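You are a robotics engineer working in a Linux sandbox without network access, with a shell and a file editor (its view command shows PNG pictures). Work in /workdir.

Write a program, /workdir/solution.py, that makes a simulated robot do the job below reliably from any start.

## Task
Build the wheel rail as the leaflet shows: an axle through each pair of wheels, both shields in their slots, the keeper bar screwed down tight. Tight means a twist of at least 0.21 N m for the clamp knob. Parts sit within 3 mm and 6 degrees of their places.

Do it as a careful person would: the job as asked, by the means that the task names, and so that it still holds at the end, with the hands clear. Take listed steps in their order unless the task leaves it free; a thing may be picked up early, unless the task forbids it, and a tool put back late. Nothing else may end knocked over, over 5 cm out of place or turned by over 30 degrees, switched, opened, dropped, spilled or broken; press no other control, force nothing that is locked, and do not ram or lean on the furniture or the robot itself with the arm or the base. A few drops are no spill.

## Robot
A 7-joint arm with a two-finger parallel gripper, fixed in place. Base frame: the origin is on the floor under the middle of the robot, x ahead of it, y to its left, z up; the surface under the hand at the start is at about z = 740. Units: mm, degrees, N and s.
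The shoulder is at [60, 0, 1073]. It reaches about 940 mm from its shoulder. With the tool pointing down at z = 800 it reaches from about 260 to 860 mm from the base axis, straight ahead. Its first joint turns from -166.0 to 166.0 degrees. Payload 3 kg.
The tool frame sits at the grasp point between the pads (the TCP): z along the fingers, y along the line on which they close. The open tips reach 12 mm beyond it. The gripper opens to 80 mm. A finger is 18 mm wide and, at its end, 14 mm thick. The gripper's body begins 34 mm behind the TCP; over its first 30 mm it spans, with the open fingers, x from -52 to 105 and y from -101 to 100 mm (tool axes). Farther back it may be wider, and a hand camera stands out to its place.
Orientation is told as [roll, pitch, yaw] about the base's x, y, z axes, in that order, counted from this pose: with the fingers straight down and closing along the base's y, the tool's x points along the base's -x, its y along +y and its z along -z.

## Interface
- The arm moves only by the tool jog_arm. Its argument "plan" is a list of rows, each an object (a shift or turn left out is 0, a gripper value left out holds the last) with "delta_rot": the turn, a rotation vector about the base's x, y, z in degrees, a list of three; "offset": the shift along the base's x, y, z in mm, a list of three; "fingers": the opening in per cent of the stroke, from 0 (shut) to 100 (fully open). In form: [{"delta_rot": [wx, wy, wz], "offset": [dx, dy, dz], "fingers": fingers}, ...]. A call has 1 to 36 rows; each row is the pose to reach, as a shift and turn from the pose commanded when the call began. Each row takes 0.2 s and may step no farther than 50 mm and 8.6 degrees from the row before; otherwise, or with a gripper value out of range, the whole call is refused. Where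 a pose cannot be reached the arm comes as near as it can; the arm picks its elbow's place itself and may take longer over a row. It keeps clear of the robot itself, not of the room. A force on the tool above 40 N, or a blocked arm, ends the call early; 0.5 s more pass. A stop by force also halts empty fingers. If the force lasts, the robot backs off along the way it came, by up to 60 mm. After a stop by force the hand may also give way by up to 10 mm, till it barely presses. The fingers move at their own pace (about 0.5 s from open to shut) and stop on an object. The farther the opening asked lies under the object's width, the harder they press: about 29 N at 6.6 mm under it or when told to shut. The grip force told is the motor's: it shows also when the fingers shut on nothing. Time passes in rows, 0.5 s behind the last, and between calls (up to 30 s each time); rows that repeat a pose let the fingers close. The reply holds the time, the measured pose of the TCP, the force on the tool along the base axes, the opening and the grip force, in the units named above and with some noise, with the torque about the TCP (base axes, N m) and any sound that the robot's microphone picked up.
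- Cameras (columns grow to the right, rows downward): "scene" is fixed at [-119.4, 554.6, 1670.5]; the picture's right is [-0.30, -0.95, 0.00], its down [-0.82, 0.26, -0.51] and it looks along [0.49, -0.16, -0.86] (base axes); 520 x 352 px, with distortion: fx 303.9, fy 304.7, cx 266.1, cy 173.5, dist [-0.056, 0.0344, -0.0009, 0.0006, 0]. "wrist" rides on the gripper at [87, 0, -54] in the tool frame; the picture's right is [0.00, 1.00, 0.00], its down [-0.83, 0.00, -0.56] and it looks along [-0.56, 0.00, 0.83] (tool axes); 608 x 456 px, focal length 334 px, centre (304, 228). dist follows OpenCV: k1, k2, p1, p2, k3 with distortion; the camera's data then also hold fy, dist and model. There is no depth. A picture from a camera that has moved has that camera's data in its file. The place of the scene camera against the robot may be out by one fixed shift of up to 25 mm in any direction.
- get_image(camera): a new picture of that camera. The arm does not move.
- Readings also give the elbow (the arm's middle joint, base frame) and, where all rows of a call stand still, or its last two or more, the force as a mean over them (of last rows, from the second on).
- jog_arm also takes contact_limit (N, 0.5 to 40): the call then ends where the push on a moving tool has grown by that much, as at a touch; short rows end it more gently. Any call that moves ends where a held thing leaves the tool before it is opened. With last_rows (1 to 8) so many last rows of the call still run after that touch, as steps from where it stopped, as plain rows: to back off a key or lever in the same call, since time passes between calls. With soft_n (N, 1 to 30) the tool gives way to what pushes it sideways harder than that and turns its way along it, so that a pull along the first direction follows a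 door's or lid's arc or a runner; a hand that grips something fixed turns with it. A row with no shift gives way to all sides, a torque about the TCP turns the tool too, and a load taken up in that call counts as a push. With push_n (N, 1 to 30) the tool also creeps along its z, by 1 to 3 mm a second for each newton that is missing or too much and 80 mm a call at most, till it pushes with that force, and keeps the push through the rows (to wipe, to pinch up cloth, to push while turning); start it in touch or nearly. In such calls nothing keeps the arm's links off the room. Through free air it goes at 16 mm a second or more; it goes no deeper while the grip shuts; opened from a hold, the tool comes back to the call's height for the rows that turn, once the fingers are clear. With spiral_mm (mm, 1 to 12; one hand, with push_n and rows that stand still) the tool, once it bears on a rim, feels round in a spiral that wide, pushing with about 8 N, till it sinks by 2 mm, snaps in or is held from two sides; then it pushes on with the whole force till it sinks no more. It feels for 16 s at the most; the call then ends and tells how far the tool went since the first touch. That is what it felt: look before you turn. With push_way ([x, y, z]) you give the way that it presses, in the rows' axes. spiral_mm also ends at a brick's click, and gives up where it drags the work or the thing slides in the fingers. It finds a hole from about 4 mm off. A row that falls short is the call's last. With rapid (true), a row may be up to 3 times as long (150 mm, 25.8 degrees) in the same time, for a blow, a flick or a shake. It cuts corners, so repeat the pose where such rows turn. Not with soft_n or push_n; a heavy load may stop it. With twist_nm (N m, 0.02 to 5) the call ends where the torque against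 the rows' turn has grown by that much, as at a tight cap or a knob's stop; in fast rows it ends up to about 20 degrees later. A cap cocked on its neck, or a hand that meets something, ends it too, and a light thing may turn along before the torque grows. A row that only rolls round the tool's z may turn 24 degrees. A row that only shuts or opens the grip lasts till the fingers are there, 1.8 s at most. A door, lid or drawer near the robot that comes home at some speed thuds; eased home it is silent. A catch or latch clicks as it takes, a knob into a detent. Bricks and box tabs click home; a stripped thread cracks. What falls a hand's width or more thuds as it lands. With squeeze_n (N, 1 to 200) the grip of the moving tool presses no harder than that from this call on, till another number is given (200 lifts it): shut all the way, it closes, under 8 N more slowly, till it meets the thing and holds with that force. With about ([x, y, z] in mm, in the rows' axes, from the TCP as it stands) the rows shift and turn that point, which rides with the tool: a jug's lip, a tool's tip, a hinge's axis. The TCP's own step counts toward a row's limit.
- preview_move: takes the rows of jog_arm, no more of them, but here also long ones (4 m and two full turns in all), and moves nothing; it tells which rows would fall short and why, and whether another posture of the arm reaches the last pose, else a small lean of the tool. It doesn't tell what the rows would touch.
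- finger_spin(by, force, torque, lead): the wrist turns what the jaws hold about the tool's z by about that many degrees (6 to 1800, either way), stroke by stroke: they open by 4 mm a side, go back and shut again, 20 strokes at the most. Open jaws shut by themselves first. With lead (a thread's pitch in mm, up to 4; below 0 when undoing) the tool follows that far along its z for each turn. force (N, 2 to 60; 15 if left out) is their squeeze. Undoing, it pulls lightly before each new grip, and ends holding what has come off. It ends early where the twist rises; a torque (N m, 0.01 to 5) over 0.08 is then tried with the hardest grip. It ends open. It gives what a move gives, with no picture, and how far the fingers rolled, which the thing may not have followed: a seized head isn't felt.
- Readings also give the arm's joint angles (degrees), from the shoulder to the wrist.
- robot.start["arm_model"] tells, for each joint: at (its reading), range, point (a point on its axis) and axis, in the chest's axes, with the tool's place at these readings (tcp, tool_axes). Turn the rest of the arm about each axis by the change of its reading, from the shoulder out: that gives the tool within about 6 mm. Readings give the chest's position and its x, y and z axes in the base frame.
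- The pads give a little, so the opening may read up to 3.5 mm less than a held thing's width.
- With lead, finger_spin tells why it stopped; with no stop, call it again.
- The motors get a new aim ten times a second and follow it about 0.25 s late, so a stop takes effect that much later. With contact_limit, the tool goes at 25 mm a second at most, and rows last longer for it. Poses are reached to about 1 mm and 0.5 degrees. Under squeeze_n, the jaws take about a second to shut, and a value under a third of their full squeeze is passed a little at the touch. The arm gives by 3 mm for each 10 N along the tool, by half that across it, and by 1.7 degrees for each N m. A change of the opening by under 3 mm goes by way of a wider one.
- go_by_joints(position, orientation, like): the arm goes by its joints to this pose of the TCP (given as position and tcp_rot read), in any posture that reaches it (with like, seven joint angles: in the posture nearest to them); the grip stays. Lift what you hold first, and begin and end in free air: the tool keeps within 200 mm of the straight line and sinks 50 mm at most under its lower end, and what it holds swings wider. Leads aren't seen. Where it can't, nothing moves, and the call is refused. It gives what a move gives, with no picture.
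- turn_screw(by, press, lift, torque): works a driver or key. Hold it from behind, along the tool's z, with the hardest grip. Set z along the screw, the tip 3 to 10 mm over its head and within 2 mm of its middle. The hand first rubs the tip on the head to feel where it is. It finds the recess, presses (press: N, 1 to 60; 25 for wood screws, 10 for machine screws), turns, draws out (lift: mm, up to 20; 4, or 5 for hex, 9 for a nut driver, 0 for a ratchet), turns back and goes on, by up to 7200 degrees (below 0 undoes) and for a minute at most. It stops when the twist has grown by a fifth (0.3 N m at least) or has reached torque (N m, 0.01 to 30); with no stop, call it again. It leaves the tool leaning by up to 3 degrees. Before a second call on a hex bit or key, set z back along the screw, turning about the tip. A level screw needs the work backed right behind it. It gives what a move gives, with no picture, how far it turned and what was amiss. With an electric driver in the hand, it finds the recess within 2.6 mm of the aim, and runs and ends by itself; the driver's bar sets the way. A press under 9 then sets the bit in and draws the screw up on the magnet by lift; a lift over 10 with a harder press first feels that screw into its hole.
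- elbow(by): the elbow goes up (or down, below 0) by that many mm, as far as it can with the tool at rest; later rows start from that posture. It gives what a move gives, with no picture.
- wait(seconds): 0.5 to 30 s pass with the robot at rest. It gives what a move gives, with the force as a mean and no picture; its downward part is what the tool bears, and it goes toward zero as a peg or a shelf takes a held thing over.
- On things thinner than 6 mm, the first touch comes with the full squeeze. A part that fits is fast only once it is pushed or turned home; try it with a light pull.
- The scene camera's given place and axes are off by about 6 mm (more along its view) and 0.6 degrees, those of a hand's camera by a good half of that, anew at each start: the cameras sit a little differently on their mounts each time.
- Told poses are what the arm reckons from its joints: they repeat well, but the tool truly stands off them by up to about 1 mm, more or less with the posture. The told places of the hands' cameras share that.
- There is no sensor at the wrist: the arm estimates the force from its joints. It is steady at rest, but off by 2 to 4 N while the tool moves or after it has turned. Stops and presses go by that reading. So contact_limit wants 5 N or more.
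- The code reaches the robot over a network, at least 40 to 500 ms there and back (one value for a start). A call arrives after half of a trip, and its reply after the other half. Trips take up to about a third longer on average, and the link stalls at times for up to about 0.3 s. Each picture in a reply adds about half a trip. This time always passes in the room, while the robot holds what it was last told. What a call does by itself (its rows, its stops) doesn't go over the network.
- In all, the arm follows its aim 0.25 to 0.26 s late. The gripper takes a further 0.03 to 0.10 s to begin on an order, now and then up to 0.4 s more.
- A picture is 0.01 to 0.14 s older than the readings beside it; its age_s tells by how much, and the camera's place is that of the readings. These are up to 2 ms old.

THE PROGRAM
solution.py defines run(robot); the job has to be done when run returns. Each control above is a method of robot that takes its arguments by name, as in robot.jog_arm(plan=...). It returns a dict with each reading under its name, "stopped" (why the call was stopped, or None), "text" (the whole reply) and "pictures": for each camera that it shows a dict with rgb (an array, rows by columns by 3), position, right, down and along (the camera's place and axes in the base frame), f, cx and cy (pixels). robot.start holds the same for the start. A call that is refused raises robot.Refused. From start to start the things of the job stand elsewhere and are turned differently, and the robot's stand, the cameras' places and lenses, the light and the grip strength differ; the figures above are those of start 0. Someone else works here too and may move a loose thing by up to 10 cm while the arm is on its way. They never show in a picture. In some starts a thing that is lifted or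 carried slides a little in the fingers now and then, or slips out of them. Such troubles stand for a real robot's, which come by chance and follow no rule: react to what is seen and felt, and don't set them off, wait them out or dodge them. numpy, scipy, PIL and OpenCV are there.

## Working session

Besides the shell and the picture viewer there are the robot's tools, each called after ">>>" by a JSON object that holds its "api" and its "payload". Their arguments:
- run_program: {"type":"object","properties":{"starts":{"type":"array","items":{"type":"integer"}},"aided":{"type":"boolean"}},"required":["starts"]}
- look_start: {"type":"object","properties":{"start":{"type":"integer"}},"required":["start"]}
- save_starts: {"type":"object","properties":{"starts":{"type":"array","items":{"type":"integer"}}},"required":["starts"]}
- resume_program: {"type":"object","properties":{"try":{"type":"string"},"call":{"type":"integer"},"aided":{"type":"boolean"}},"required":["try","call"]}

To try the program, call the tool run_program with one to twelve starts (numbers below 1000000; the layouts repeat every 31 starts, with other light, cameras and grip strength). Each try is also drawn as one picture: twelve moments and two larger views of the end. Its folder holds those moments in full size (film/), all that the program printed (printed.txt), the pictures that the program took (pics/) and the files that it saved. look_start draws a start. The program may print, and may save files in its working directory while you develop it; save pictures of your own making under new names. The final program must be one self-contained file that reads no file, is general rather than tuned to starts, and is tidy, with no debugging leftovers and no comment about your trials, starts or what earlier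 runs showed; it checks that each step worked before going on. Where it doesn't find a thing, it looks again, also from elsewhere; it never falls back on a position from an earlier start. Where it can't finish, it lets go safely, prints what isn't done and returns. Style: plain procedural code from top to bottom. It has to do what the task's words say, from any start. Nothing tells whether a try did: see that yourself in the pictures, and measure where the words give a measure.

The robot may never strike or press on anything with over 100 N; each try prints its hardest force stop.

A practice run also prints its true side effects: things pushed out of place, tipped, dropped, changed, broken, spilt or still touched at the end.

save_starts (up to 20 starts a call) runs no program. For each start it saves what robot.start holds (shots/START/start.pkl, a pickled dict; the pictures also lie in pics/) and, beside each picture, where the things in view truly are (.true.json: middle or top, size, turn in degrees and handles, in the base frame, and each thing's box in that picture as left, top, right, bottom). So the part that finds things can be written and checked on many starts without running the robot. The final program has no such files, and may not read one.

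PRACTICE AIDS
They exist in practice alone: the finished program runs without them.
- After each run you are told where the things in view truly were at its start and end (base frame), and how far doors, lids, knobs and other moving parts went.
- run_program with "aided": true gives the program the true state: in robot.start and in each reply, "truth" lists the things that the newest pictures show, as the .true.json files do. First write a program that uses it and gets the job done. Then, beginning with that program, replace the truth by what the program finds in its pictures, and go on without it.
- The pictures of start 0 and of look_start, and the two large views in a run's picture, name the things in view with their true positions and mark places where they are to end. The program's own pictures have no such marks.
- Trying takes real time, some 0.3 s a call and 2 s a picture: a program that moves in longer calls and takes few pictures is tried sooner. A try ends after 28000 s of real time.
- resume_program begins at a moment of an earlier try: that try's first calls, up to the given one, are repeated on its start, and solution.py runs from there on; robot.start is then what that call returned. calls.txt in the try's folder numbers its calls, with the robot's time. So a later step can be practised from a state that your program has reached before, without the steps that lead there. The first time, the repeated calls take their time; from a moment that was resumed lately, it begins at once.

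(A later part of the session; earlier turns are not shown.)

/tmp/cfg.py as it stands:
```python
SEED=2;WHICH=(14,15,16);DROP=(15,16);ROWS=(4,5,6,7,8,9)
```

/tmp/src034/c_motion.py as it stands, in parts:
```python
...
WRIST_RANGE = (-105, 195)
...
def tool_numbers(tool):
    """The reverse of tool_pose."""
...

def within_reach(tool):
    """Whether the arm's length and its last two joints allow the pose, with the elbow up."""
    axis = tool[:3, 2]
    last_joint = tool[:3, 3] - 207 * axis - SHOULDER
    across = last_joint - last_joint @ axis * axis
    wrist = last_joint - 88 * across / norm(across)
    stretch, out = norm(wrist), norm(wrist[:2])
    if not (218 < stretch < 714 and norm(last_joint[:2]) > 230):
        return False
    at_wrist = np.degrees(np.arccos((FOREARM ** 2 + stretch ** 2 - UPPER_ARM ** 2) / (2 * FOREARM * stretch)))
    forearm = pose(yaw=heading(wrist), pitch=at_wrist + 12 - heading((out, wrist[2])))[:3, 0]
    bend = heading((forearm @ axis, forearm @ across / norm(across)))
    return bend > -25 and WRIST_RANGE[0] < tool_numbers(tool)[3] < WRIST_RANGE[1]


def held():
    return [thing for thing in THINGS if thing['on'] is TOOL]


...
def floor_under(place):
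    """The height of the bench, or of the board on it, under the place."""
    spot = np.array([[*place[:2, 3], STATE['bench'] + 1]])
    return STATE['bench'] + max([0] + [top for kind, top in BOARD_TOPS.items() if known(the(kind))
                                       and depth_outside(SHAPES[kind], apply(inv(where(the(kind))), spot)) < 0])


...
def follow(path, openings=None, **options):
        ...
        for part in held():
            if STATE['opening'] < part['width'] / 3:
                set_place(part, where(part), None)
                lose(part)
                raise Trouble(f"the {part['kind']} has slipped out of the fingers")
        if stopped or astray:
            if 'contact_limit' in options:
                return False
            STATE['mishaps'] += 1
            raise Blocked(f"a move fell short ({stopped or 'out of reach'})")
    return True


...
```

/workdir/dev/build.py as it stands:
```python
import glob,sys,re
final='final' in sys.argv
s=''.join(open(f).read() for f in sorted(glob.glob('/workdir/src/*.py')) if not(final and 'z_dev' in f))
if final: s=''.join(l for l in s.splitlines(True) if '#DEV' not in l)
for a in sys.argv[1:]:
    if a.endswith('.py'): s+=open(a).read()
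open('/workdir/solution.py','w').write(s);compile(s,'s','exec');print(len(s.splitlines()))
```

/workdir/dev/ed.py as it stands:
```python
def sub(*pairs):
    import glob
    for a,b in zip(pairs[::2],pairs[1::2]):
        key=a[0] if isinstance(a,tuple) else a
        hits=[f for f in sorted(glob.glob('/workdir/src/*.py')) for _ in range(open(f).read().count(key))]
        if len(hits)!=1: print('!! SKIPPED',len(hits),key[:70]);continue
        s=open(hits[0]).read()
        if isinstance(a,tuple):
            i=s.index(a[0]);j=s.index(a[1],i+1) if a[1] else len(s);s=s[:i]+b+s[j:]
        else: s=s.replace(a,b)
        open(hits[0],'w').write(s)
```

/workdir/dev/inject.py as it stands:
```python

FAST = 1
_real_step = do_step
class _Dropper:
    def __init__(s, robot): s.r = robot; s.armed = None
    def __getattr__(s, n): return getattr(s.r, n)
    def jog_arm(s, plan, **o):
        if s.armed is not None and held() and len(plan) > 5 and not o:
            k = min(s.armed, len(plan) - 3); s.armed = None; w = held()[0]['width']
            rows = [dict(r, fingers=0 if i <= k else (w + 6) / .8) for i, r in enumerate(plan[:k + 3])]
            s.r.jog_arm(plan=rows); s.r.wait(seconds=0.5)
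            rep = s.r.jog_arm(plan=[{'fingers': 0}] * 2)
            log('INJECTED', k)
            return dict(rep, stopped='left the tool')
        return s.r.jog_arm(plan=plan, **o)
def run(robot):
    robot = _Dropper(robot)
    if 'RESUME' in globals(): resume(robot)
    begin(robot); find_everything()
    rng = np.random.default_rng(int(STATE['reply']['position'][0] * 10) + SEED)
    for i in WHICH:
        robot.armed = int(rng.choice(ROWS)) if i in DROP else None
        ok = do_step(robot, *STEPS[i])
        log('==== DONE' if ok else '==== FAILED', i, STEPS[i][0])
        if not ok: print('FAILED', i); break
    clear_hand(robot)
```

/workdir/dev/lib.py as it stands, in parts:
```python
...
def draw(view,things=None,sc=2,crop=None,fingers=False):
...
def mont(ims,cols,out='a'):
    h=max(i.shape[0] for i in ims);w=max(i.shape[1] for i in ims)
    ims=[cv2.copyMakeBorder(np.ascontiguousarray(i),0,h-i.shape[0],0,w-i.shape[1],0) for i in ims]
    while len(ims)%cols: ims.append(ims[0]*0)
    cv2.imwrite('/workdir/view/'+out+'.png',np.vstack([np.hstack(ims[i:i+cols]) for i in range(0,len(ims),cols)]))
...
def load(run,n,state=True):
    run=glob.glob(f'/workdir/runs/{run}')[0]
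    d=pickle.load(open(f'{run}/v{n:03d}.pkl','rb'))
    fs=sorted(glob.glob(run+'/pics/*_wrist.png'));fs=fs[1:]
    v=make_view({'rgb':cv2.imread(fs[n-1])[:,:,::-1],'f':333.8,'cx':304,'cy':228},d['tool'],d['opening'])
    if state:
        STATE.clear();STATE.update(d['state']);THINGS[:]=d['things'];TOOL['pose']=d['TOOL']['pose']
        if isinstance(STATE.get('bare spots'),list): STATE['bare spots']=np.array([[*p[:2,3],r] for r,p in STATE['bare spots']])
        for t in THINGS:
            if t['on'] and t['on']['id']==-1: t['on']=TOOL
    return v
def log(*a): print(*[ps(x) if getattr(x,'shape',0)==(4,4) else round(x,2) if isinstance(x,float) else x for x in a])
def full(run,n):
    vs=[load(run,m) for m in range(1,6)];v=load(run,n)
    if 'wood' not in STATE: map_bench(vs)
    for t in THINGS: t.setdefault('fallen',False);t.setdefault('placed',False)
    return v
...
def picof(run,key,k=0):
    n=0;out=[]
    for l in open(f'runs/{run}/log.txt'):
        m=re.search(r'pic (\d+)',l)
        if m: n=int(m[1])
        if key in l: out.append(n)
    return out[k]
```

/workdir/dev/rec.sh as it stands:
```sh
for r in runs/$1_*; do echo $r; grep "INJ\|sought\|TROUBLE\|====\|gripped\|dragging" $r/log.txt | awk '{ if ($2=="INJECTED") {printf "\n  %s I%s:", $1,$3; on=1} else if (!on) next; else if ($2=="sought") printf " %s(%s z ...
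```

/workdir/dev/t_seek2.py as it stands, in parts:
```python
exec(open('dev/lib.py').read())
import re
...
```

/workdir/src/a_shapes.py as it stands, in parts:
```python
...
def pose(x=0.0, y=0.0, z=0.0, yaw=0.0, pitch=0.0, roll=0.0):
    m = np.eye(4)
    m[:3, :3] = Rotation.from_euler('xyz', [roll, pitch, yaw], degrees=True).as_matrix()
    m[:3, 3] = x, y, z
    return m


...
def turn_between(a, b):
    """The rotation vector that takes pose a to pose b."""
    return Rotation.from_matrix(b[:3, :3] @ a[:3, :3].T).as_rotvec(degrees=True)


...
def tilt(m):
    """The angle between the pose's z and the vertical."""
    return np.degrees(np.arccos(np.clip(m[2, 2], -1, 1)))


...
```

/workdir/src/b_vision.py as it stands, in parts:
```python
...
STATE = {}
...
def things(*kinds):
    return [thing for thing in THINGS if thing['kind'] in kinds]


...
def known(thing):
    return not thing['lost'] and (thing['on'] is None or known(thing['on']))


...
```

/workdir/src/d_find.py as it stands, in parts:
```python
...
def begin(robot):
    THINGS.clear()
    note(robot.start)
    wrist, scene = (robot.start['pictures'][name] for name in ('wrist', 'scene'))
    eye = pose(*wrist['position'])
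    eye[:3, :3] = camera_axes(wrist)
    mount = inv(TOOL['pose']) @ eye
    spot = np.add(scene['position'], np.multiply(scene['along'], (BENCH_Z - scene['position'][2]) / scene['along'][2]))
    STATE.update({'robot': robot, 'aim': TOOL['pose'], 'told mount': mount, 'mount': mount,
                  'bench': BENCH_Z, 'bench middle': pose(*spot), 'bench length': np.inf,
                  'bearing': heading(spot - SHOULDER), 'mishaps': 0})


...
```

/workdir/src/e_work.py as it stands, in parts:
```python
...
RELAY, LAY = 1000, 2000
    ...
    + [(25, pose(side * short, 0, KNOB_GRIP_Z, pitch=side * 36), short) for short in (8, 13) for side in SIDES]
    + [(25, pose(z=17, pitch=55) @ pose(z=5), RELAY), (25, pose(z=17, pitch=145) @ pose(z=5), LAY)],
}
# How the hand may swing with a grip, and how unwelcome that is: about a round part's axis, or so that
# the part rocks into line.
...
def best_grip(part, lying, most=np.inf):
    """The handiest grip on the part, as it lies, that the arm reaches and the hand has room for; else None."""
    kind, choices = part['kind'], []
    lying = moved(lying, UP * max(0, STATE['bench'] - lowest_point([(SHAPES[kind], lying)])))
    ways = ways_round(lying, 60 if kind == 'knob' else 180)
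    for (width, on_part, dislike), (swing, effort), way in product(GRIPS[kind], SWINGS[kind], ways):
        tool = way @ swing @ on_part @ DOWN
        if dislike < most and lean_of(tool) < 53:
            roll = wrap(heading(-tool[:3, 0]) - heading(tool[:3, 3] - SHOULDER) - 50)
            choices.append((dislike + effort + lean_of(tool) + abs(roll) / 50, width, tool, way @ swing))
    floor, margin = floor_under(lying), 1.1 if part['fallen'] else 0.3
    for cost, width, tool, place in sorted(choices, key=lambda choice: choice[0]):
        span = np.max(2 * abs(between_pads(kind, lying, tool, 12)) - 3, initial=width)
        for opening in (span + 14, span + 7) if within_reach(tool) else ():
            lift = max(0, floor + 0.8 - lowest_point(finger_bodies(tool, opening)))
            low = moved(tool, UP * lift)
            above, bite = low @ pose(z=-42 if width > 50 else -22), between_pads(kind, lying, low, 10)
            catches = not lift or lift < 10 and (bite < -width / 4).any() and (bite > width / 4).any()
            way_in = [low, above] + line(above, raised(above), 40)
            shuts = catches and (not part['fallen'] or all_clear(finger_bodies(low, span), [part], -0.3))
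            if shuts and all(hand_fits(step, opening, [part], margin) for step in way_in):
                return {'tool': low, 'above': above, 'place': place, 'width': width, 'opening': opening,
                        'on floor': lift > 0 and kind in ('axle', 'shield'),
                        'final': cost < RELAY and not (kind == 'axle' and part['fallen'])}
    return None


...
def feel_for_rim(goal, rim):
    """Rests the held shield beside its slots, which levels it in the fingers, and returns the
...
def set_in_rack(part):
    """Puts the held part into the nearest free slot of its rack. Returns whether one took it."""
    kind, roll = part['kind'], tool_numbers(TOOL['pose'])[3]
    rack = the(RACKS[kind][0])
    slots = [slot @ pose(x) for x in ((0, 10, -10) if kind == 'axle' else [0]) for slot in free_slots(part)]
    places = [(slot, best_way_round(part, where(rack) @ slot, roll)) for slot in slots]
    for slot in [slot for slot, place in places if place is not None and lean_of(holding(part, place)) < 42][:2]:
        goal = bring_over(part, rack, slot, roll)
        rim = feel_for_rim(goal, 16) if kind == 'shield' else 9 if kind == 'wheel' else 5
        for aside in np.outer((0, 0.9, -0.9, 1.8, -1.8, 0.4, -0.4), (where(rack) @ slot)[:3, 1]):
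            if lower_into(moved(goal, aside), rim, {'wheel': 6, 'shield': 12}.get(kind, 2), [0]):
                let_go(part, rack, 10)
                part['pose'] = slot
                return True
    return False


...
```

View /workdir/view/a.png

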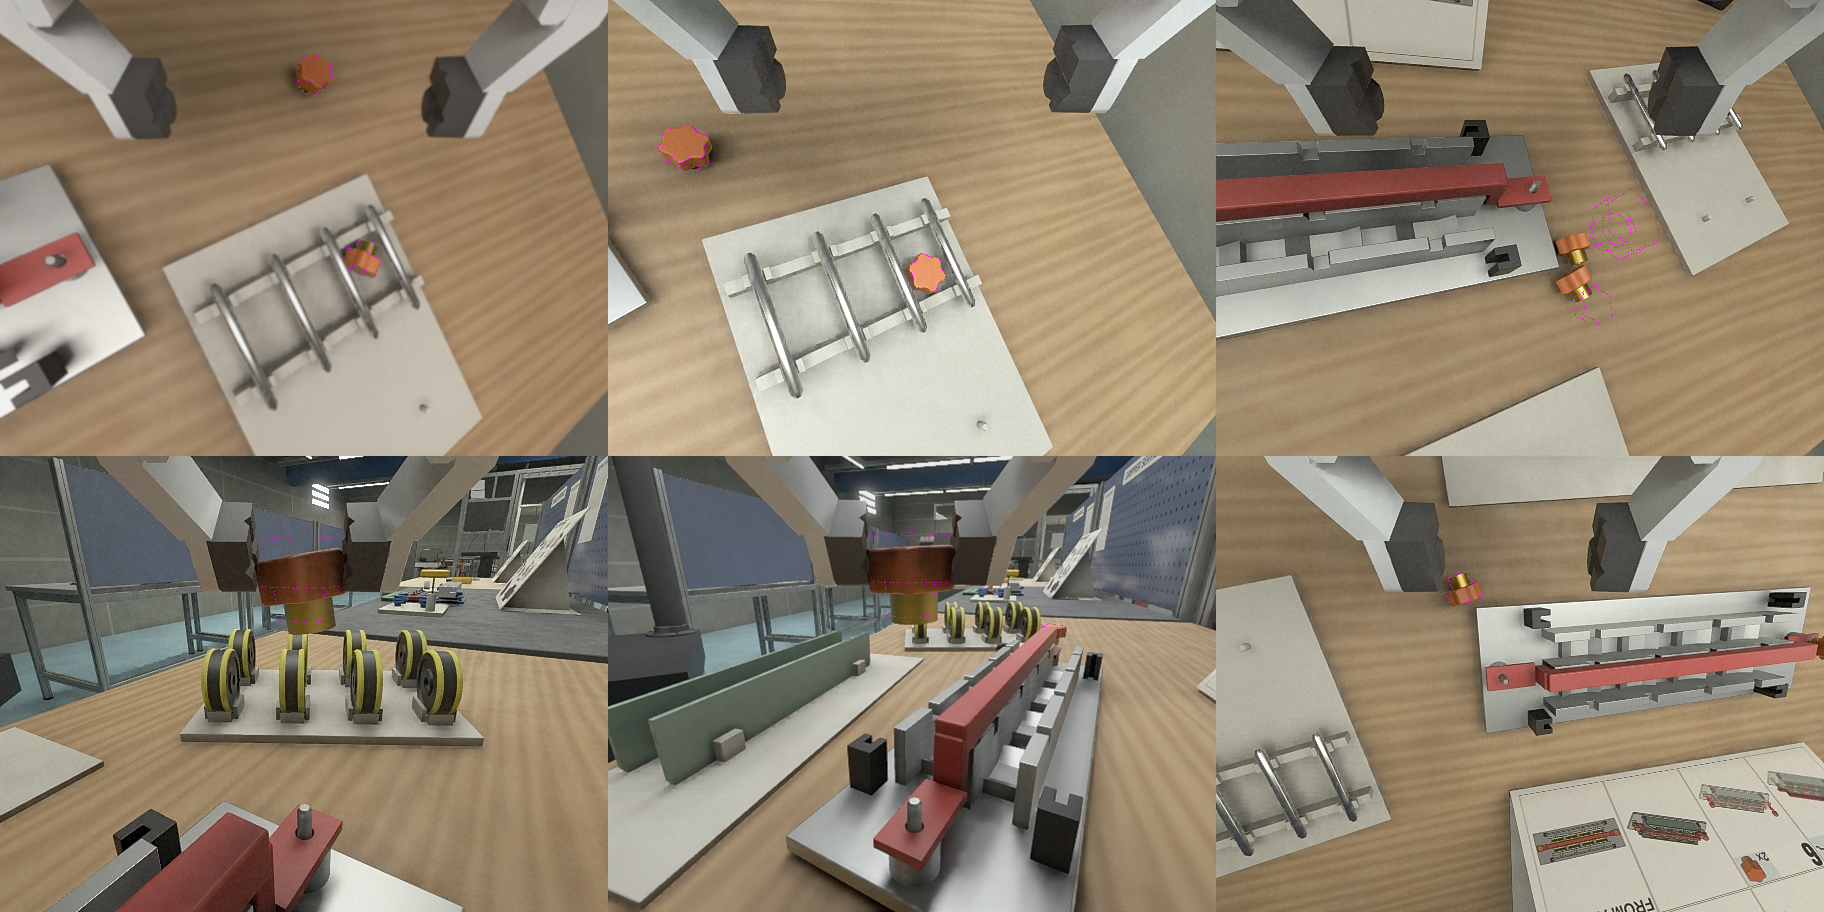

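```bash
cd /workdir; cat > /tmp/e.py <<'EOF'
exec(open('dev/ed.py').read())
sub("""    + [(25, pose(z=17, pitch=55) @ pose(z=5), RELAY), (25, pose(z=17, pitch=145) @ pose(z=5), LAY)],
""","""    + [(25, pose(z=17, pitch=55) @ pose(z=5), RELAY), (25, pose(z=17, pitch=145) @ pose(z=5), LAY)]
    + [(23, pose(z=11.5, roll=90) @ pose(z=z), LAY + z) for z in (2, 8)],
""",
"""                        'final': cost < RELAY and not (kind == 'axle' and part['fallen'])}
""","""                        'final': cost < RELAY and not unsure}
""",
"""    floor, margin = floor_under(lying), 1.1 if part['fallen'] else 0.3
""","""    floor, margin = floor_under(lying), 1.1 if part['fallen'] else 0.3
    unsure = kind == 'axle' and part['fallen'] or kind == 'knob' and tilt(lying) > 20
""",
"""        rim = feel_for_rim(goal, 16) if kind == 'shield' else 9 if kind == 'wheel' else 5
""","""        rim = feel_for_rim(goal, 16) if kind == 'shield' else {'wheel': 9, 'knob': 11}.get(kind, 5)
""",
"""    return bend > -25 and WRIST_RANGE[0] < tool_numbers(tool)[3] < WRIST_RANGE[1]
""","""    missed = any(norm((goal - tool)[:3, 3]) < 60 and norm(turn_between(goal, tool)) < 15 for goal in STATE['missed'])
    return bend > -25 and WRIST_RANGE[0] < tool_numbers(tool)[3] < WRIST_RANGE[1] and not missed
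""",
"""            STATE['mishaps'] += 1
""","""            STATE['mishaps'] += 1
            STATE['missed'] += [] if stopped else [goal]
""",
"'mishaps': 0})","'mishaps': 0, 'missed': []})")
EOF
python /tmp/e.py; sed -i "s/STATE.clear();STATE.update(d\['state'\])/STATE.clear();STATE['missed']=[];STATE.update(d['state'])/" dev/lib.py
cat > /tmp/t.py <<'EOF'
exec(open('dev/lib.py').read())
import inspect
src=open('src/c_motion.py').read();s=src[src.index('def within_reach'):src.index('def held')].replace('within_reach','bend_of').replace("    missed = any","    return bend\n    missed = any");exec(s)
STATE['missed']=[]
for z in (882,865,780): 
    T=pose(521,182,z,22.7,-48.2,-158.2);print(z,bend_of(T),tool_numbers(T))
# all logged poses with low joint 6
import re
out=[]
for f in glob.glob('runs/0[23]*/log.txt'):
    for l in open(f):
        m=re.search(r'\[(-?\d+), (-?\d+), (-?\d+), (-?\d+), (-?\d+), (-?\d+), (-?\d+)\]',l)
        if m and int(m[6])<-5:
            q=list(map(int,m.groups()));miss=norm(list(map(float,re.findall(r'\[([^\]]*)\]',l)[1].split())));out.append((q[5],q[6],round(miss),f[5:-8]))
out.sort();print(len(out),out[:50])
EOF
python /tmp/t.py
```

```text
882 -20.254234170862677 [495.63  21.54 882.   191.    25.39 -45.11]
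865 -20.642542167544207 [495.63  21.54 865.   191.    25.39 -45.11]
780 -15.198955928070855 [495.63  21.54 780.   191.    25.39 -45.11]
140 [(-33, -209, 89, '037_start10'), (-33, -208, 6, '034_start20'), (-33, -197, 1, '037_start10'), (-33, 20, 1, '023_start24'), (-32, -209, 0, '037_start10'), (-32, -208, 0, '034_start20'), (-32, -208, 81, '037_start10'), (-32, -203, 0, '034_start20'), (-32, -9, 224, '023_start24'), (-32, 0, 3, '020_start9'), (-32, 0, 62, '020_start9'), (-31, -170, 1, '034_start20'), (-31, 19, 29, '020_start9'), (-30, 17, 0, '020_start9'), (-29, -72, 6, '036_start26'), (-29, -72, 6, '036_start26'), (-29, -71, 1, '036_start26'), (-28, -72, 0, '036_start26'), (-27, -73, 1, '036_start26'), (-26, -133, 1, '022_start10'), (-26, -108, 1, '024_start18'), (-26, -60, 0, '021_start2'), (-25, -108, 1, '024_start18'), (-25, -108, 1, '024_start18'), (-25, -60, 1, '021_start2'), (-25, -59, 1, '021_start2'), (-24, -59, 0, '021_start2'), (-24, 18, 1, '020_start9'), (-23, -192, 1, '024_start18'), (-23, -188, 0, '024_start18'), (-23, -188, 0, '024_start18'), (-23, -188, 1, '024_start18'), (-23, -132, 0, '022_start10'), (-23, -107, 1, '024_start18'), (-23, -105, 0, '031_start12'), (-23, -105, 0, '031_start12'), (-23, 18, 1, '020_start9'), (-23, 79, 4, '026_start83'), (-22, -187, 80, '037_start10'), (-22, -132, 0, '022_start10'), (-22, 20, 10, '020_start9'), (-22, 72, 0, '026_start53'), (-22, 72, 5, '026_start53'), (-22, 79, 0, '026_start83'), (-21, -131, 0, '022_start10'), (-21, 80, 1, '026_start83'), (-20, -186, 0, '037_start10'), (-20, -186, 89, '037_start10'), (-20, -185, 0, '037_start10'), (-20, 20, 0, '020_start9')]
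```

```bash
cd /workdir; cat > /tmp/e.py <<'EOF'
exec(open('dev/ed.py').read())
sub("""    return bend > -25 and WRIST_RANGE[0] < tool_numbers(tool)[3] < WRIST_RANGE[1] and not missed
""","""    roll_left = np.ptp(WRIST_RANGE) / 2 - abs(tool_numbers(tool)[3] - np.mean(WRIST_RANGE))
    return bend > -25 and roll_left > max(0, -1.5 * bend) and not missed
""")
EOF
python /tmp/e.py; echo "SEED=3;WHICH=(8,9,10,11,14,15,16);DROP=(15,16);ROWS=(6,7,8,9,10,11)" > /tmp/cfg.py; python dev/build.py dev/inject.py /tmp/cfg.py
```

```text
1876
```

>>> {"api": "run_program", "payload": {"starts": [0,10,18,21,23,25,29]}}

```text
start 0: the program ran to its end; ended at 755 s after 333 calls; force stops 0; side effects: none; picture: runs/038_start0/film.png
truly, at the start (base frame, mm): wheel rail frame middle [472.0, 481.0, 764.0], turned -40.0 degrees; rail wheel middle [56.0, 639.0, 779.0], turned -61.0 degrees; rail wheel middle [99.0, 562.0, 779.0], turned -61.0 degrees; rail wheel middle [110.0, 669.0, 779.0], turned -61.0 degrees; rail wheel middle [153.0, 593.0, 779.0], turned -61.0 degrees; rail wheel middle [164.0, 700.0, 779.0], turned -61.0 degrees; rail wheel middle [207.0, 623.0, 779.0], turned -61.0 degrees; rail wheel middle [218.0, 730.0, 779.0], turned -61.0 degrees; rail wheel middle [261.0, 653.0, 779.0], turned -61.0 degrees; steel axle middle [594.0, 249.0, 766.0], turned -43.0 degrees; steel axle middle [626.0, 219.0, 766.0], turned -43.0 degrees; steel axle middle [658.0, 189.0, 766.0], turned -43.0 degrees; steel axle middle [691.0, 159.0, 766.0], turned -43.0 degrees; side shield middle [287.0, 287.0, 768.0], turned -45.0 degrees; side shield middle [317.0, 317.0, 768.0], turned -45.0 degrees; keeper bar middle [392.0, 389.0, 759.0], turned 140.0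 degrees
truly, at the end (base frame, mm): wheel rail frame middle [475.0, 484.0, 764.0], turned -42.0 degrees; rail wheel middle [56.0, 639.0, 779.0], turned -61.0 degrees; rail wheel middle [99.0, 562.0, 779.0], turned -61.0 degrees; rail wheel middle [110.0, 669.0, 779.0], turned -61.0 degrees; rail wheel middle [153.0, 593.0, 779.0], turned -61.0 degrees; rail wheel middle [164.0, 700.0, 779.0], turned -61.0 degrees; rail wheel middle [207.0, 623.0, 779.0], turned -61.0 degrees; rail wheel middle [218.0, 730.0, 779.0], turned -61.0 degrees; rail wheel middle [261.0, 653.0, 779.0], turned -61.0 degrees; steel axle middle [704.0, 150.0, 766.0], turned -48.0 degrees; steel axle middle [698.0, 145.0, 774.0], turned -47.0 degrees; steel axle middle [757.0, 81.0, 766.0], turned -48.0 degrees; steel axle middle [788.0, 48.0, 766.0], turned -48.0 degrees; side shield middle [287.0, 287.0, 768.0], turned -45.0 degrees; side shield middle [316.0, 316.0, 768.0], turned -45.0 degrees; keeper bar middle [483.0, 227.0, 754.0], turned 148.0 degrees
Trouble: the fingers did not get the axle's tail.
Trouble: the fingers did not get the axle's tail.
Trouble: the fingers did not get the axle's tail.
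Trouble: the fingers did not get the axle's tail.
Trouble: the axle is nowhere to be seen.
Trouble: the fingers did not get the axle's tail.
Trouble: the fingers met something on the way to the axle.
Trouble: the axle board is not where it should be.
Trouble: the axle does not go into the first wheel.
FAILED 8

start 10: the program ran to its end; ended at 410 s after 229 calls; force stops 0; side effects: none; picture: runs/038_start10/film.png
truly, at the start (base frame, mm): wheel rail frame middle [451.0, 398.0, 764.0], turned -48.0 degrees; rail wheel middle [68.0, 545.0, 779.0], turned -20.0 degrees; rail wheel middle [150.0, 515.0, 779.0], turned -20.0 degrees; rail wheel middle [89.0, 603.0, 779.0], turned -20.0 degrees; rail wheel middle [171.0, 573.0, 779.0], turned -20.0 degrees; rail wheel middle [110.0, 662.0, 779.0], turned -20.0 degrees; rail wheel middle [193.0, 632.0, 779.0], turned -20.0 degrees; rail wheel middle [131.0, 720.0, 779.0], turned -20.0 degrees; rail wheel middle [214.0, 690.0, 779.0], turned -20.0 degrees; steel axle middle [729.0, 203.0, 766.0], turned -39.0 degrees; steel axle middle [763.0, 175.0, 766.0], turned -39.0 degrees; steel axle middle [798.0, 148.0, 766.0], turned -39.0 degrees; steel axle middle [832.0, 120.0, 766.0], turned -39.0 degrees; side shield middle [269.0, 213.0, 768.0], turned -44.0 degrees; side shield middle [298.0, 243.0, 768.0], turned -44.0 degrees; keeper bar middle [329.0, 275.0, 764.0], turned -44.0 degrees
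truly, at the end (base frame, mm): wheel rail frame middle [451.0, 398.0, 764.0], turned -48.0 degrees; rail wheel middle [68.0, 545.0, 779.0], turned -20.0 degrees; rail wheel middle [150.0, 515.0, 779.0], turned -20.0 degrees; rail wheel middle [89.0, 603.0, 779.0], turned -20.0 degrees; rail wheel middle [171.0, 573.0, 779.0], turned -20.0 degrees; rail wheel middle [110.0, 662.0, 779.0], turned -20.0 degrees; rail wheel middle [193.0, 632.0, 779.0], turned -20.0 degrees; rail wheel middle [131.0, 720.0, 779.0], turned -20.0 degrees; rail wheel middle [214.0, 690.0, 779.0], turned -20.0 degrees; steel axle middle [731.0, 200.0, 766.0], turned 141.0 degrees; steel axle middle [765.0, 174.0, 766.0], turned -39.0 degrees; steel axle middle [800.0, 146.0, 766.0], turned -39.0 degrees; steel axle middle [834.0, 118.0, 766.0], turned -39.0 degrees; side shield middle [269.0, 213.0, 768.0], turned -44.0 degrees; side shield middle [298.0, 243.0, 768.0], turned -44.0 degrees; keeper bar middle [329.0, 275.0, 764.0], turned -44.0 degrees
Trouble: the fingers did not get the axle's tail.
Trouble: the fingers did not get the axle's tail.
Trouble: the fingers did not get the axle's tail.
Trouble: the fingers did not get the axle's tail.
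Trouble: the fingers did not get the axle's tail.
Trouble: the fingers did not get the axle's tail.
FAILED 8

start 18: the program ran to its end; ended at 480 s after 231 calls; force stops 0; side effects: none; picture: runs/038_start18/film.png
truly, at the start (base frame, mm): wheel rail frame middle [469.0, 531.0, 764.0], turned -31.0 degrees; rail wheel middle [28.0, 710.0, 779.0], turned -67.0 degrees; rail wheel middle [63.0, 629.0, 779.0], turned -67.0 degrees; rail wheel middle [85.0, 735.0, 779.0], turned -67.0 degrees; rail wheel middle [120.0, 654.0, 779.0], turned -67.0 degrees; rail wheel middle [142.0, 759.0, 779.0], turned -67.0 degrees; rail wheel middle [177.0, 678.0, 779.0], turned -67.0 degrees; rail wheel middle [199.0, 784.0, 779.0], turned -67.0 degrees; rail wheel middle [234.0, 703.0, 779.0], turned -67.0 degrees; steel axle middle [618.0, 309.0, 766.0], turned -45.0 degrees; steel axle middle [649.0, 277.0, 766.0], turned -45.0 degrees; steel axle middle [680.0, 246.0, 766.0], turned -45.0 degrees; steel axle middle [711.0, 215.0, 766.0], turned -45.0 degrees; side shield middle [307.0, 344.0, 768.0], turned -41.0 degrees; side shield middle [334.0, 375.0, 768.0], turned -41.0 degrees; keeper bar middle [363.0, 409.0, 764.0], turned -41.0 degrees
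truly, at the end (base frame, mm): wheel rail frame middle [469.0, 531.0, 764.0], turned -31.0 degrees; rail wheel middle [28.0, 710.0, 779.0], turned -67.0 degrees; rail wheel middle [63.0, 629.0, 779.0], turned -67.0 degrees; rail wheel middle [85.0, 735.0, 779.0], turned -67.0 degrees; rail wheel middle [120.0, 654.0, 779.0], turned -67.0 degrees; rail wheel middle [142.0, 759.0, 779.0], turned -67.0 degrees; rail wheel middle [177.0, 678.0, 779.0], turned -67.0 degrees; rail wheel middle [199.0, 784.0, 779.0], turned -67.0 degrees; rail wheel middle [234.0, 703.0, 779.0], turned -67.0 degrees; steel axle middle [618.0, 308.0, 766.0], turned -45.0 degrees; steel axle middle [649.0, 278.0, 766.0], turned -45.0 degrees; steel axle middle [680.0, 247.0, 766.0], turned -45.0 degrees; steel axle middle [711.0, 215.0, 766.0], turned -45.0 degrees; side shield middle [307.0, 344.0, 768.0], turned -41.0 degrees; side shield middle [334.0, 375.0, 768.0], turned -41.0 degrees; keeper bar middle [363.0, 409.0, 764.0], turned -41.0 degrees
Trouble: the fingers did not get the axle's tail.
Trouble: the fingers did not get the axle's tail.
Trouble: the fingers did not get the axle's tail.
Trouble: the fingers did not get the axle's tail.
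Trouble: the fingers did not get the axle's tail.
Trouble: the fingers did not get the axle's tail.
FAILED 8

start 21: the program ran to its end; ended at 398 s after 231 calls; force stops 0; side effects: none; picture: runs/038_start21/film.png
truly, at the start (base frame, mm): wheel rail frame middle [440.0, 518.0, 764.0], turned -51.0 degrees; rail wheel middle [27.0, 727.0, 779.0], turned -65.0 degrees; rail wheel middle [65.0, 648.0, 779.0], turned -65.0 degrees; rail wheel middle [83.0, 754.0, 779.0], turned -65.0 degrees; rail wheel middle [121.0, 674.0, 779.0], turned -65.0 degrees; rail wheel middle [139.0, 780.0, 779.0], turned -65.0 degrees; rail wheel middle [177.0, 701.0, 779.0], turned -65.0 degrees; rail wheel middle [195.0, 807.0, 779.0], turned -65.0 degrees; rail wheel middle [233.0, 728.0, 779.0], turned -65.0 degrees; steel axle middle [578.0, 236.0, 766.0], turned -49.0 degrees; steel axle middle [607.0, 202.0, 766.0], turned -49.0 degrees; steel axle middle [636.0, 169.0, 766.0], turned -49.0 degrees; steel axle middle [665.0, 136.0, 766.0], turned -49.0 degrees; side shield middle [243.0, 319.0, 768.0], turned -48.0 degrees; side shield middle [274.0, 347.0, 768.0], turned -48.0 degrees; keeper bar middle [359.0, 421.0, 759.0], turned -48.0 degrees
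truly, at the end (base frame, mm): wheel rail frame middle [440.0, 518.0, 764.0], turned -51.0 degrees; rail wheel middle [195.0, 807.0, 779.0], turned -65.0 degrees; steel axle middle [578.0, 235.0, 766.0], turned -49.0 degrees; steel axle middle [607.0, 202.0, 766.0], turned -49.0 degrees; steel axle middle [636.0, 169.0, 766.0], turned -49.0 degrees; steel axle middle [665.0, 136.0, 766.0], turned -49.0 degrees; side shield middle [243.0, 319.0, 768.0], turned -48.0 degrees; side shield middle [274.0, 347.0, 768.0], turned -48.0 degrees; keeper bar middle [359.0, 421.0, 759.0], turned -48.0 degrees; clamp knob middle [797.0, 146.0, 751.0], turned -102.0 degrees; clamp knob middle [700.0, 300.0, 751.0], turned -125.0 degrees; axle board middle [584.0, 153.0, 753.0], turned -49.0 degrees; shield board middle [275.0, 349.0, 750.0], turned -48.0 degrees; leaflet middle [635.0, 657.0, 873.0], turned -48.0 degrees
Trouble: the fingers did not get the axle's tail.
Trouble: the fingers did not get the axle's tail.
Trouble: the fingers did not get the axle's tail.
Trouble: the fingers did not get the axle's tail.
Trouble: the fingers did not get the axle's tail.
Trouble: the fingers did not get the axle's tail.
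FAILED 8

start 23: the program ran to its end; ended at 829 s after 399 calls; force stops 0; side effects: none; picture: runs/038_start23/film.png
truly, at the start (base frame, mm): wheel rail frame middle [452.0, 545.0, 764.0], turned -43.0 degrees; rail wheel middle [25.0, 719.0, 779.0], turned -61.0 degrees; rail wheel middle [69.0, 643.0, 779.0], turned -61.0 degrees; rail wheel middle [79.0, 750.0, 779.0], turned -61.0 degrees; rail wheel middle [123.0, 673.0, 779.0], turned -61.0 degrees; rail wheel middle [133.0, 780.0, 779.0], turned -61.0 degrees; rail wheel middle [177.0, 704.0, 779.0], turned -61.0 degrees; rail wheel middle [187.0, 811.0, 779.0], turned -61.0 degrees; rail wheel middle [231.0, 734.0, 779.0], turned -61.0 degrees; steel axle middle [619.0, 334.0, 766.0], turned -45.0 degrees; steel axle middle [650.0, 302.0, 766.0], turned -45.0 degrees; steel axle middle [681.0, 271.0, 766.0], turned -45.0 degrees; steel axle middle [712.0, 240.0, 766.0], turned -45.0 degrees; side shield middle [288.0, 395.0, 768.0], turned -49.0 degrees; side shield middle [319.0, 423.0, 768.0], turned -49.0 degrees; keeper bar middle [133.0, 454.0, 759.0], turned -46.0 degrees
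truly, at the end (base frame, mm): wheel rail frame middle [452.0, 545.0, 764.0], turned -43.0 degrees; rail wheel middle [25.0, 719.0, 779.0], turned -61.0 degrees; rail wheel middle [69.0, 643.0, 779.0], turned -61.0 degrees; rail wheel middle [79.0, 750.0, 779.0], turned -61.0 degrees; rail wheel middle [123.0, 673.0, 779.0], turned -61.0 degrees; rail wheel middle [133.0, 780.0, 779.0], turned -61.0 degrees; rail wheel middle [177.0, 704.0, 779.0], turned -61.0 degrees; rail wheel middle [187.0, 811.0, 779.0], turned -61.0 degrees; rail wheel middle [231.0, 734.0, 779.0], turned -61.0 degrees; steel axle middle [338.0, 570.0, 769.0], turned -76.0 degrees; steel axle middle [307.0, 530.0, 744.0], turned -43.0 degrees; steel axle middle [681.0, 271.0, 766.0], turned -45.0 degrees; steel axle middle [712.0, 240.0, 766.0], turned -45.0 degrees; side shield middle [271.0, 365.0, 768.0], turned -41.0 degrees; side shield middle [299.0, 396.0, 768.0], turned -41.0 degrees; keeper bar middle [133.0, 454.0, 759.0], turned -46.0 degrees
Trouble: the fingers did not get the axle's tail.
Trouble: the fingers did not get the axle's tail.
Trouble: the fingers did not get the axle's tail.
Trouble: the fingers did not get the axle's tail.
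Trouble: the axle is nowhere to be seen.
Trouble: the fingers did not get the axle's tail.
Trouble: the axle has slid in the fingers.
Trouble: the axle does not go into the second wheel.
FAILED 8

start 25: the program ran to its end; ended at 769 s after 462 calls; force stops 1, the hardest at 40 N; side effects: none; picture: runs/038_start25/film.png
truly, at the start (base frame, mm): wheel rail frame middle [451.0, 517.0, 764.0], turned 125.0 degrees; rail wheel middle [58.0, 692.0, 779.0], turned -43.0 degrees; rail wheel middle [122.0, 632.0, 779.0], turned -43.0 degrees; rail wheel middle [101.0, 737.0, 779.0], turned -43.0 degrees; rail wheel middle [165.0, 677.0, 779.0], turned -43.0 degrees; rail wheel middle [143.0, 783.0, 779.0], turned -43.0 degrees; rail wheel middle [207.0, 722.0, 779.0], turned -43.0 degrees; rail wheel middle [186.0, 828.0, 779.0], turned -43.0 degrees; rail wheel middle [250.0, 767.0, 779.0], turned -43.0 degrees; steel axle middle [635.0, 275.0, 766.0], turned -18.0 degrees; steel axle middle [677.0, 262.0, 766.0], turned -18.0 degrees; steel axle middle [719.0, 248.0, 766.0], turned -18.0 degrees; steel axle middle [761.0, 234.0, 766.0], turned -18.0 degrees; side shield middle [287.0, 351.0, 768.0], turned -41.0 degrees; side shield middle [315.0, 383.0, 768.0], turned -41.0 degrees; keeper bar middle [344.0, 416.0, 764.0], turned -41.0 degrees
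truly, at the end (base frame, mm): wheel rail frame middle [451.0, 517.0, 764.0], turned 125.0 degrees; rail wheel middle [58.0, 692.0, 779.0], turned -43.0 degrees; rail wheel middle [122.0, 632.0, 779.0], turned -43.0 degrees; rail wheel middle [101.0, 737.0, 779.0], turned -43.0 degrees; rail wheel middle [165.0, 677.0, 779.0], turned -43.0 degrees; rail wheel middle [143.0, 783.0, 779.0], turned -43.0 degrees; rail wheel middle [207.0, 722.0, 779.0], turned -43.0 degrees; rail wheel middle [186.0, 828.0, 779.0], turned -43.0 degrees; rail wheel middle [250.0, 767.0, 779.0], turned -43.0 degrees; steel axle middle [677.0, 260.0, 771.0], turned -52.0 degrees; steel axle middle [668.0, 233.0, 766.0], turned 16.0 degrees; steel axle middle [719.0, 248.0, 766.0], turned -18.0 degrees; steel axle middle [761.0, 234.0, 766.0], turned -18.0 degrees; side shield middle [287.0, 350.0, 768.0], turned -41.0 degrees; side shield middle [314.0, 382.0, 768.0], turned -41.0 degrees; keeper bar middle [343.0, 415.0, 764.0], turned -41.0 degrees
Trouble: the fingers did not get the axle's tail.
Trouble: the axle is nowhere to be seen.
Trouble: the fingers did not get the axle's tail.
Trouble: the fingers did not get the axle's tail.
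Trouble: there is no place to set the axle down.
Trouble: the fingers did not get the axle's tail.
Trouble: the axle does not go into the first wheel.
Trouble: the fingers did not get the axle's tail.
Trouble: there is no place to set the axle down.
Trouble: there is no place to set the axle down.
FAILED 8

start 29: the program ran to its end; ended at 396 s after 229 calls; force stops 0; side effects: none; picture: runs/038_start29/film.png
truly, at the start (base frame, mm): wheel rail frame middle [536.0, 478.0, 764.0], turned -47.0 degrees; rail wheel middle [108.0, 650.0, 779.0], turned -68.0 degrees; rail wheel middle [140.0, 568.0, 779.0], turned -68.0 degrees; rail wheel middle [166.0, 673.0, 779.0], turned -68.0 degrees; rail wheel middle [198.0, 591.0, 779.0], turned -68.0 degrees; rail wheel middle [223.0, 695.0, 779.0], turned -68.0 degrees; rail wheel middle [256.0, 614.0, 779.0], turned -68.0 degrees; rail wheel middle [281.0, 718.0, 779.0], turned -68.0 degrees; rail wheel middle [313.0, 636.0, 779.0], turned -68.0 degrees; steel axle middle [669.0, 240.0, 766.0], turned -44.0 degrees; steel axle middle [701.0, 210.0, 766.0], turned -44.0 degrees; steel axle middle [732.0, 179.0, 766.0], turned -44.0 degrees; steel axle middle [764.0, 149.0, 766.0], turned -44.0 degrees; side shield middle [376.0, 296.0, 768.0], turned -49.0 degrees; side shield middle [408.0, 324.0, 768.0], turned -49.0 degrees; keeper bar middle [441.0, 353.0, 764.0], turned -49.0 degrees
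truly, at the end (base frame, mm): wheel rail frame middle [536.0, 478.0, 764.0], turned -47.0 degrees; steel axle middle [669.0, 240.0, 766.0], turned -44.0 degrees; steel axle middle [701.0, 210.0, 766.0], turned -44.0 degrees; steel axle middle [732.0, 179.0, 766.0], turned -44.0 degrees; steel axle middle [764.0, 149.0, 766.0], turned -44.0 degrees; side shield middle [376.0, 296.0, 768.0], turned -49.0 degrees; side shield middle [408.0, 324.0, 768.0], turned -49.0 degrees; keeper bar middle [441.0, 353.0, 764.0], turned -49.0 degrees; clamp knob middle [625.0, 173.0, 759.0], turned -147.0 degrees; clamp knob middle [771.0, 64.0, 751.0], turned 41.0 degrees; axle board middle [682.0, 158.0, 753.0], turned -44.0 degrees; shield board middle [409.0, 325.0, 750.0], turned -49.0 degrees; leaflet middle [719.0, 608.0, 873.0], turned -41.0 degrees
Trouble: the fingers did not get the axle's tail.
Trouble: the fingers did not get the axle's tail.
Trouble: the fingers did not get the axle's tail.
Trouble: the fingers did not get the axle's tail.
Trouble: the fingers did not get the axle's tail.
Trouble: the fingers did not get the axle's tail.
FAILED 8
```

```bash
cd /workdir; sh dev/rec.sh 038 400
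```

```text
runs/038_start0

runs/038_start10

runs/038_start18

runs/038_start21

runs/038_start23

runs/038_start25

runs/038_start29
```

```bash
cd /workdir; for s in 0 23 25; do echo == $s; grep "sought\|TROUBLE\|gripped\|dragg\|measure axle board\|measure shield tray\|measure keeper\|bench [0-9]" runs/038_start$s/log.txt | python -c "
import sys,re
for l in sys.stdin:
    w=l.replace('[',' ').replace(']',' ').split()
    if w[1]=='measure':
        v=list(map(float,w[-6:]))
        if max(map(abs,v))>2.5: print(w[0],'M',w[2],[round(x) for x in v],end=' | ')
    elif w[1]=='sought': print('\n',w[0],'S',w[3][0],[round(float(x)) for x in w[4:]],end=' | ')
    elif w[1]=='gripped': print('g',w[3],w[-1][0],end=' | ')
    elif w[1]=='dragging': print(w[0],'DRAG',[round(float(x)) for x in w[2:5]+w[-3:-1]],end=' | ')
    else: print(' '.join(w[2:9]),end=' | ')
"; echo; done
```

```text
== 0
g 7.00 T | the fingers did not get the axle's | 
 84 S T [350, 485, 763, 0, 28, -130] | g 7.20 F | g 7.00 T | the fingers did not get the axle's | 156 M keeper [0, -3, 0, 0, 0, 1] | 
 156 S T [350, 483, 762, 0, 30, -128] | g 7.20 F | g 7.00 T | the fingers did not get the axle's | 
 228 S T [349, 482, 762, 0, -30, 52] | g 7.20 F | g 6.90 T | the fingers did not get the axle's | the axle is nowhere to be seen | g 7.00 T | the fingers did not get the axle's | 585 M keeper [0, -4, 0, 0, 0, 2] | 
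 585 S T [320, 460, 744, 0, 0, -119] | the fingers met something on the way | 
 615 S T [320, 461, 745, 0, 0, -118] | g 6.80 F | 645 M axle [-2, -4, 0, 0, 0, 0] | the axle board is not where it | g 7.00 T | the axle does not go into the | 
== 23
g 7.00 T | the fingers did not get the axle's | 
 90 S T [342, 568, 774, 0, -26, 47] | g 7.00 F | g 7.00 T | the fingers did not get the axle's | 
 160 S T [332, 555, 768, 0, 26, -132] | g 7.30 F | g 7.30 T | the fingers did not get the axle's | 
 230 S T [334, 559, 766, 0, -27, 47] | g 7.30 F | g 7.00 T | the fingers did not get the axle's | the axle is nowhere to be seen | g 7.00 T | the fingers did not get the axle's | 
 704 S T [341, 566, 771, 0, -34, 46] | g 7.30 F | g 7.30 T | the axle has slid in the fingers | g 7.00 T | the axle does not go into the | 
== 25
g 6.90 T | the fingers did not get the axle's | the axle is nowhere to be seen | g 6.90 T | the fingers did not get the axle's | 
 317 S T [315, 511, 743, 0, 0, 15] | g 6.60 F | g 6.90 T | the fingers did not get the axle's | 
 414 S T [324, 544, 756, 0, -2, 36] | g 7.20 F | there is no place to set the | g 6.90 T | the fingers did not get the axle's | 
 516 S T [313, 540, 749, 0, 8, -142] | g 6.60 F | g 6.90 T | the axle does not go into the | g 6.90 T | the fingers did not get the axle's | 
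 626 S T [325, 547, 754, 0, -1, 25] | g 7.20 F | there is no place to set the | there is no place to set the | 
```

```bash
cd /workdir; awk '$1>=585 && $1<=650' runs/038_start0/log.txt | grep -v "fallen\|fits" | cut -c1-150 | sed -n '3,44p'; echo; awk '$1>=704' runs/038_start23/log.txt | grep -v "fallen\|fits\|    \. " | cut -c1-110 | head -40 | tr '\n' '|';  cat > /tmp/t.py <<'EOF'
exec(open('dev/lib.py').read())
ims=[]
for run,key,k,d in (('038_start0','met something',0,4),('038_start0','axle board is not',0,0),('038_start0',"did not get",3,3),('038_start23','did not get',3,3),('038_start25','did not get',0,3),('038_start25','no place',0,0)):
    n=picof(run,key,k)+d;print(n)
    v=full(run,n);ims.append(draw(v,[t for t in things('axle') if known(t)],1))
mont(ims,3)
EOF
python /tmp/t.py
```

```text
585 measure frame 0.68 1.00 [-0.14 4.64 -0.00 -0.00 -0.00 -1.27]
585 measure wheel tray 0.66 0.98 [-0.74 -0.05 0.00 -0.00 -0.00 -0.00]
585 measure keeper 0.73 1.00 [-0.38 -4.04 -0.00 -0.00 0.00 1.52]
585 sought axle True [320.4 459.5 743.5 -0.00 -0.00 -118.6]
593     . 7  [327.4 471.7 882.8] [0.34 -0.10 0.80] [-0.01 -0.22 -0.11] [0.2, 1.3, 0.8] 0.11 80.00 0.10 [60, 15, 0, 129, 0, 35, 0] 
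593   pic 91
593 measure axle 0.50 0.83 [-0.25 -0.20 1.24 0.94 0.19 -0.37]
596     . 5  [321.8 463.1 882.1] [-0.00 -0.18 0.10] [-0.10 0.01 -0.17] [-1.7, -0.3, 0.4] 0.15 80.00 0.00 [61, 17, 0, 123, -1, 48, 0] 
602     . 5 {'contact_limit': 12} [321.8 463.0 775.4] [-0.00 -0.28 0.07] [-0.01 -0.04 -0.17] [1.8, 0.4, -0.7] -0.11 14.00 0.00 [61, 31, -1, 122, 0, 36
604     . 7 {'contact_limit': 9} [321.2 461.8 763.7] [0.90 1.97 13.0] [-0.01 -0.04 -0.17] [-2.0, -1.9, 0.4] 0.08 14.00 0.10 [61, 32, 0, 122, 0, 35, 0]
605     . 2  [321.4 463.4 774.7] [-0.40 0.12 -0.63] [-0.01 -0.04 0.33] [-1.1, 1.0, -1.4] 0.07 14.00 0.10 [61, 31, 0, 122, -1, 36, 0] 
605 TROUBLE the fingers met something on the way to the axle [321.4 463.4 774.7 -179.0 -9.80 -118.8] 14.00
605   pic 92
609     . 9  [384.5 444.4 918.9] [-0.46 -0.05 -0.51] [0.31 0.02 0.14] [0.4, 1.2, -2.5] 0.26 80.00 0.10 [47, 21, 2, 110, 16, 67, -23] 
609   pic 93
612     . 6  [373.8 558.0 918.8] [-0.39 -0.17 0.02] [-0.13 0.18 0.17] [0.5, -1.9, 0.3] 0.24 80.00 0.10 [61, 42, -1, 75, 0, 88, 0] 
612   pic 94
615     . 6  [271.4 508.5 918.4] [0.10 -0.29 0.05] [0.09 -0.01 0.14] [-0.6, -0.7, 1.4] 0.09 80.00 0.10 [75, 21, -3, 110, -15, 67, 22] 
615   pic 95
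615 measure frame 0.67 1.00 [-0.05 -0.08 -0.00 0.00 -0.00 0.02]
615 measure wheel tray 0.73 1.00 [-0.11 0.12 0.00 -0.00 -0.00 -0.01]
615 measure shield tray 0.93 1.00 [-0.43 -0.95 -0.00 -0.00 -0.00 -0.06]
615 measure keeper 0.75 1.00 [-0.24 0.24 -0.00 -0.00 -0.00 0.05]
615 sought axle True [320.4 460.8 745.1 0.00 -0.48 -118.1]
623     . 6  [322.9 464.6 882.3] [0.61 0.31 0.30] [-0.15 -0.03 -0.15] [0.3, 0.7, -0.5] 0.17 80.00 0.10 [61, 18, -1, 122, 0, 50, -1] 
623   pic 96
623 measure axle 0.59 0.62 [0.08 -0.01 0.09 0.97 -0.08 -0.26]
629     . 5 {'contact_limit': 12} [322.3 464.3 775.5] [0.35 -0.12 0.07] [0.00 -0.13 0.18] [0.4, 2.1, 0.7] -0.04 21.10 0.00 [63, 31, -2, 121, 0, 37, 0]
632     . 7 {'contact_limit': 9} [320.0 460.7 754.1] [-0.36 0.01 3.29] [-0.04 0.01 0.17] [-0.9, -0.8, 1.0] 0.02 20.90 0.10 [62, 34, -2, 121, 0, 35, 0]
638     . 2 {'squeeze_n': 200} [320.3 462.0 754.9] [0.30 1.30 0.80] [0.04 -0.13 -0.08] [0.6, -1.7, 4.4] -0.17 6.80 29.00 [62, 34, -2, 121, 0, 35, 0] 
638 gripped axle 6.80 [-0.22 -0.31 0.26] [529.2 60.5 753.8 1.00 -1.16 10.5] False
638   pic 97
638 axle at [-8.20 0.08 7.68 -180.0 10.0 -180.0]
641     . 4  [320.6 460.5 773.2] [0.51 -0.59 -1.14] [0.03 -0.09 0.04] [0.1, -2.8, -3.3] -0.05 6.80 29.00 [62, 31, -1, 122, 0, 37, 0] 
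645     . 15  [589.6 242.9 881.3] [0.22 -0.12 -0.70] [0.21 -0.07 0.08] [-2.6, -3.1, -1.0] 0.14 6.80 29.40 [38, 25, -13, 112, 2, 52, -23] 
645   pic 98
645 held axle 0.48 [-1.53 0.08 8.95] [-0.00 0.69 0.01]
645 measure axle board 0.10 0.43 [-1.69 -4.34 0.00 0.00 0.00 -0.39]
645 TROUBLE the axle board is not where it should be [589.6 242.9 881.3 179.9 -9.80 -132.5] 6.80
645   pic 99
650     . 11  [364.0 331.8 1099.5] [0.19 -0.17 -0.50] [0.06 0.07 -0.17] [-1.0, -2.3, -1.1] 0.06 6.80 28.80 [51, -5, -3, 118, 0, 87, 0] 
650   pic 100

704   pic 126|704 sought axle True [341.4 566.5 770.8 -0.00 -34.5 46.0]|716   pic 127|716 measure axle 0.64 0.85 [-0.09 -0.04 -0.16 1.23 -0.88 0.44]|725 gripped axle 7.30 [0.05 -0.11 -0.61] [632.5 63.6 770.6 163.3 -9.41 -34.1] False|725   pic 128|725 axle at [0.80 -0.25 -0.61 -180.0 0.00 180.0]|730 straightened [67.8, 16.7, -9.4, 126.0, -55.3, 4.5, -113.2] [84.9, 17.7, -25.4, 128.7, -36.6, 1.2, -127.7]|734   pic 129|734 held axle 0.79 [0.00 0.08 -0.03] [-0.00 -0.08 0.05]|734 measure axle board 0.88 1.00 [-0.25 -0.15 0.00 -0.00 -0.00 0.03]|736 entry [0.64 0.09 -8.43 -0.10 0.42 0.01]|738 lowered 0 1.63|747   pic 130|747 measure axle board 0.92 1.00 [0.06 0.03 -0.00 -0.00 -0.00 0.01]|747 measure axle 0.68 1.00 [-0.05 -0.16 0.00 0.00 0.00 0.03]|753 gripped axle 7.30 [-0.14 0.19 0.29] [650.3 30.7 766.0 14.4 -0.00 0.00] True|753   pic 131|753 axle at [6.11 -0.53 0.28 180.0 -0.00 179.9]|759   pic 132|759 held axle 0.35 [-0.00 -0.20 11.7] [-0.00 0.56 -0.01]|759 measure frame 0.85 1.00 [-0.64 -0.22 -0.00 -0.00 0.00 0.02]|759 TROUBLE the axle has slid in the fingers [331.2 556.0 881.9 179.9 0.00 -133.1] 7.30|759   pic 133|763   pic 134|763 held axle 0.30 [-0.00 -0.33 -0.71] [0.00 0.21 -0.03]|763 measure axle board 0.92 1.00 [0.32 -0.03 0.00 -0.00 -0.00 -0.04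]|765 entry [-0.38 -0.30 -8.04 0.00 0.07 0.14]|767 lowered 0 -1.15|772   pic 135|772 measure axle board 0.91 1.00 [-0.02 0.47 0.00 -0.00 -0.00 -0.01]|772 measure axle 0.85 1.00 [-1.29 0.19 -0.00 -0.00 -0.00 -0.07]|777 gripped axle 7.00 [0.24 -0.41 -0.40] [649.6 30.7 766.0 14.3 -0.00 0.00] True|777   pic 136|777 axle at [-4.57 -0.50 -0.46 180.0 -0.03 179.9]|783   pic 137|783 held axle 0.58 [-0.00 0.28 -0.02] [0.00 0.19 0.03]|783 measure frame 0.82 1.00 [0.50 0.27 0.00 0.00 0.00 0.01]|789 axle in 0 0 -0.35|795 axle in 0 0 19.29|95
98
45
48
15
80
```

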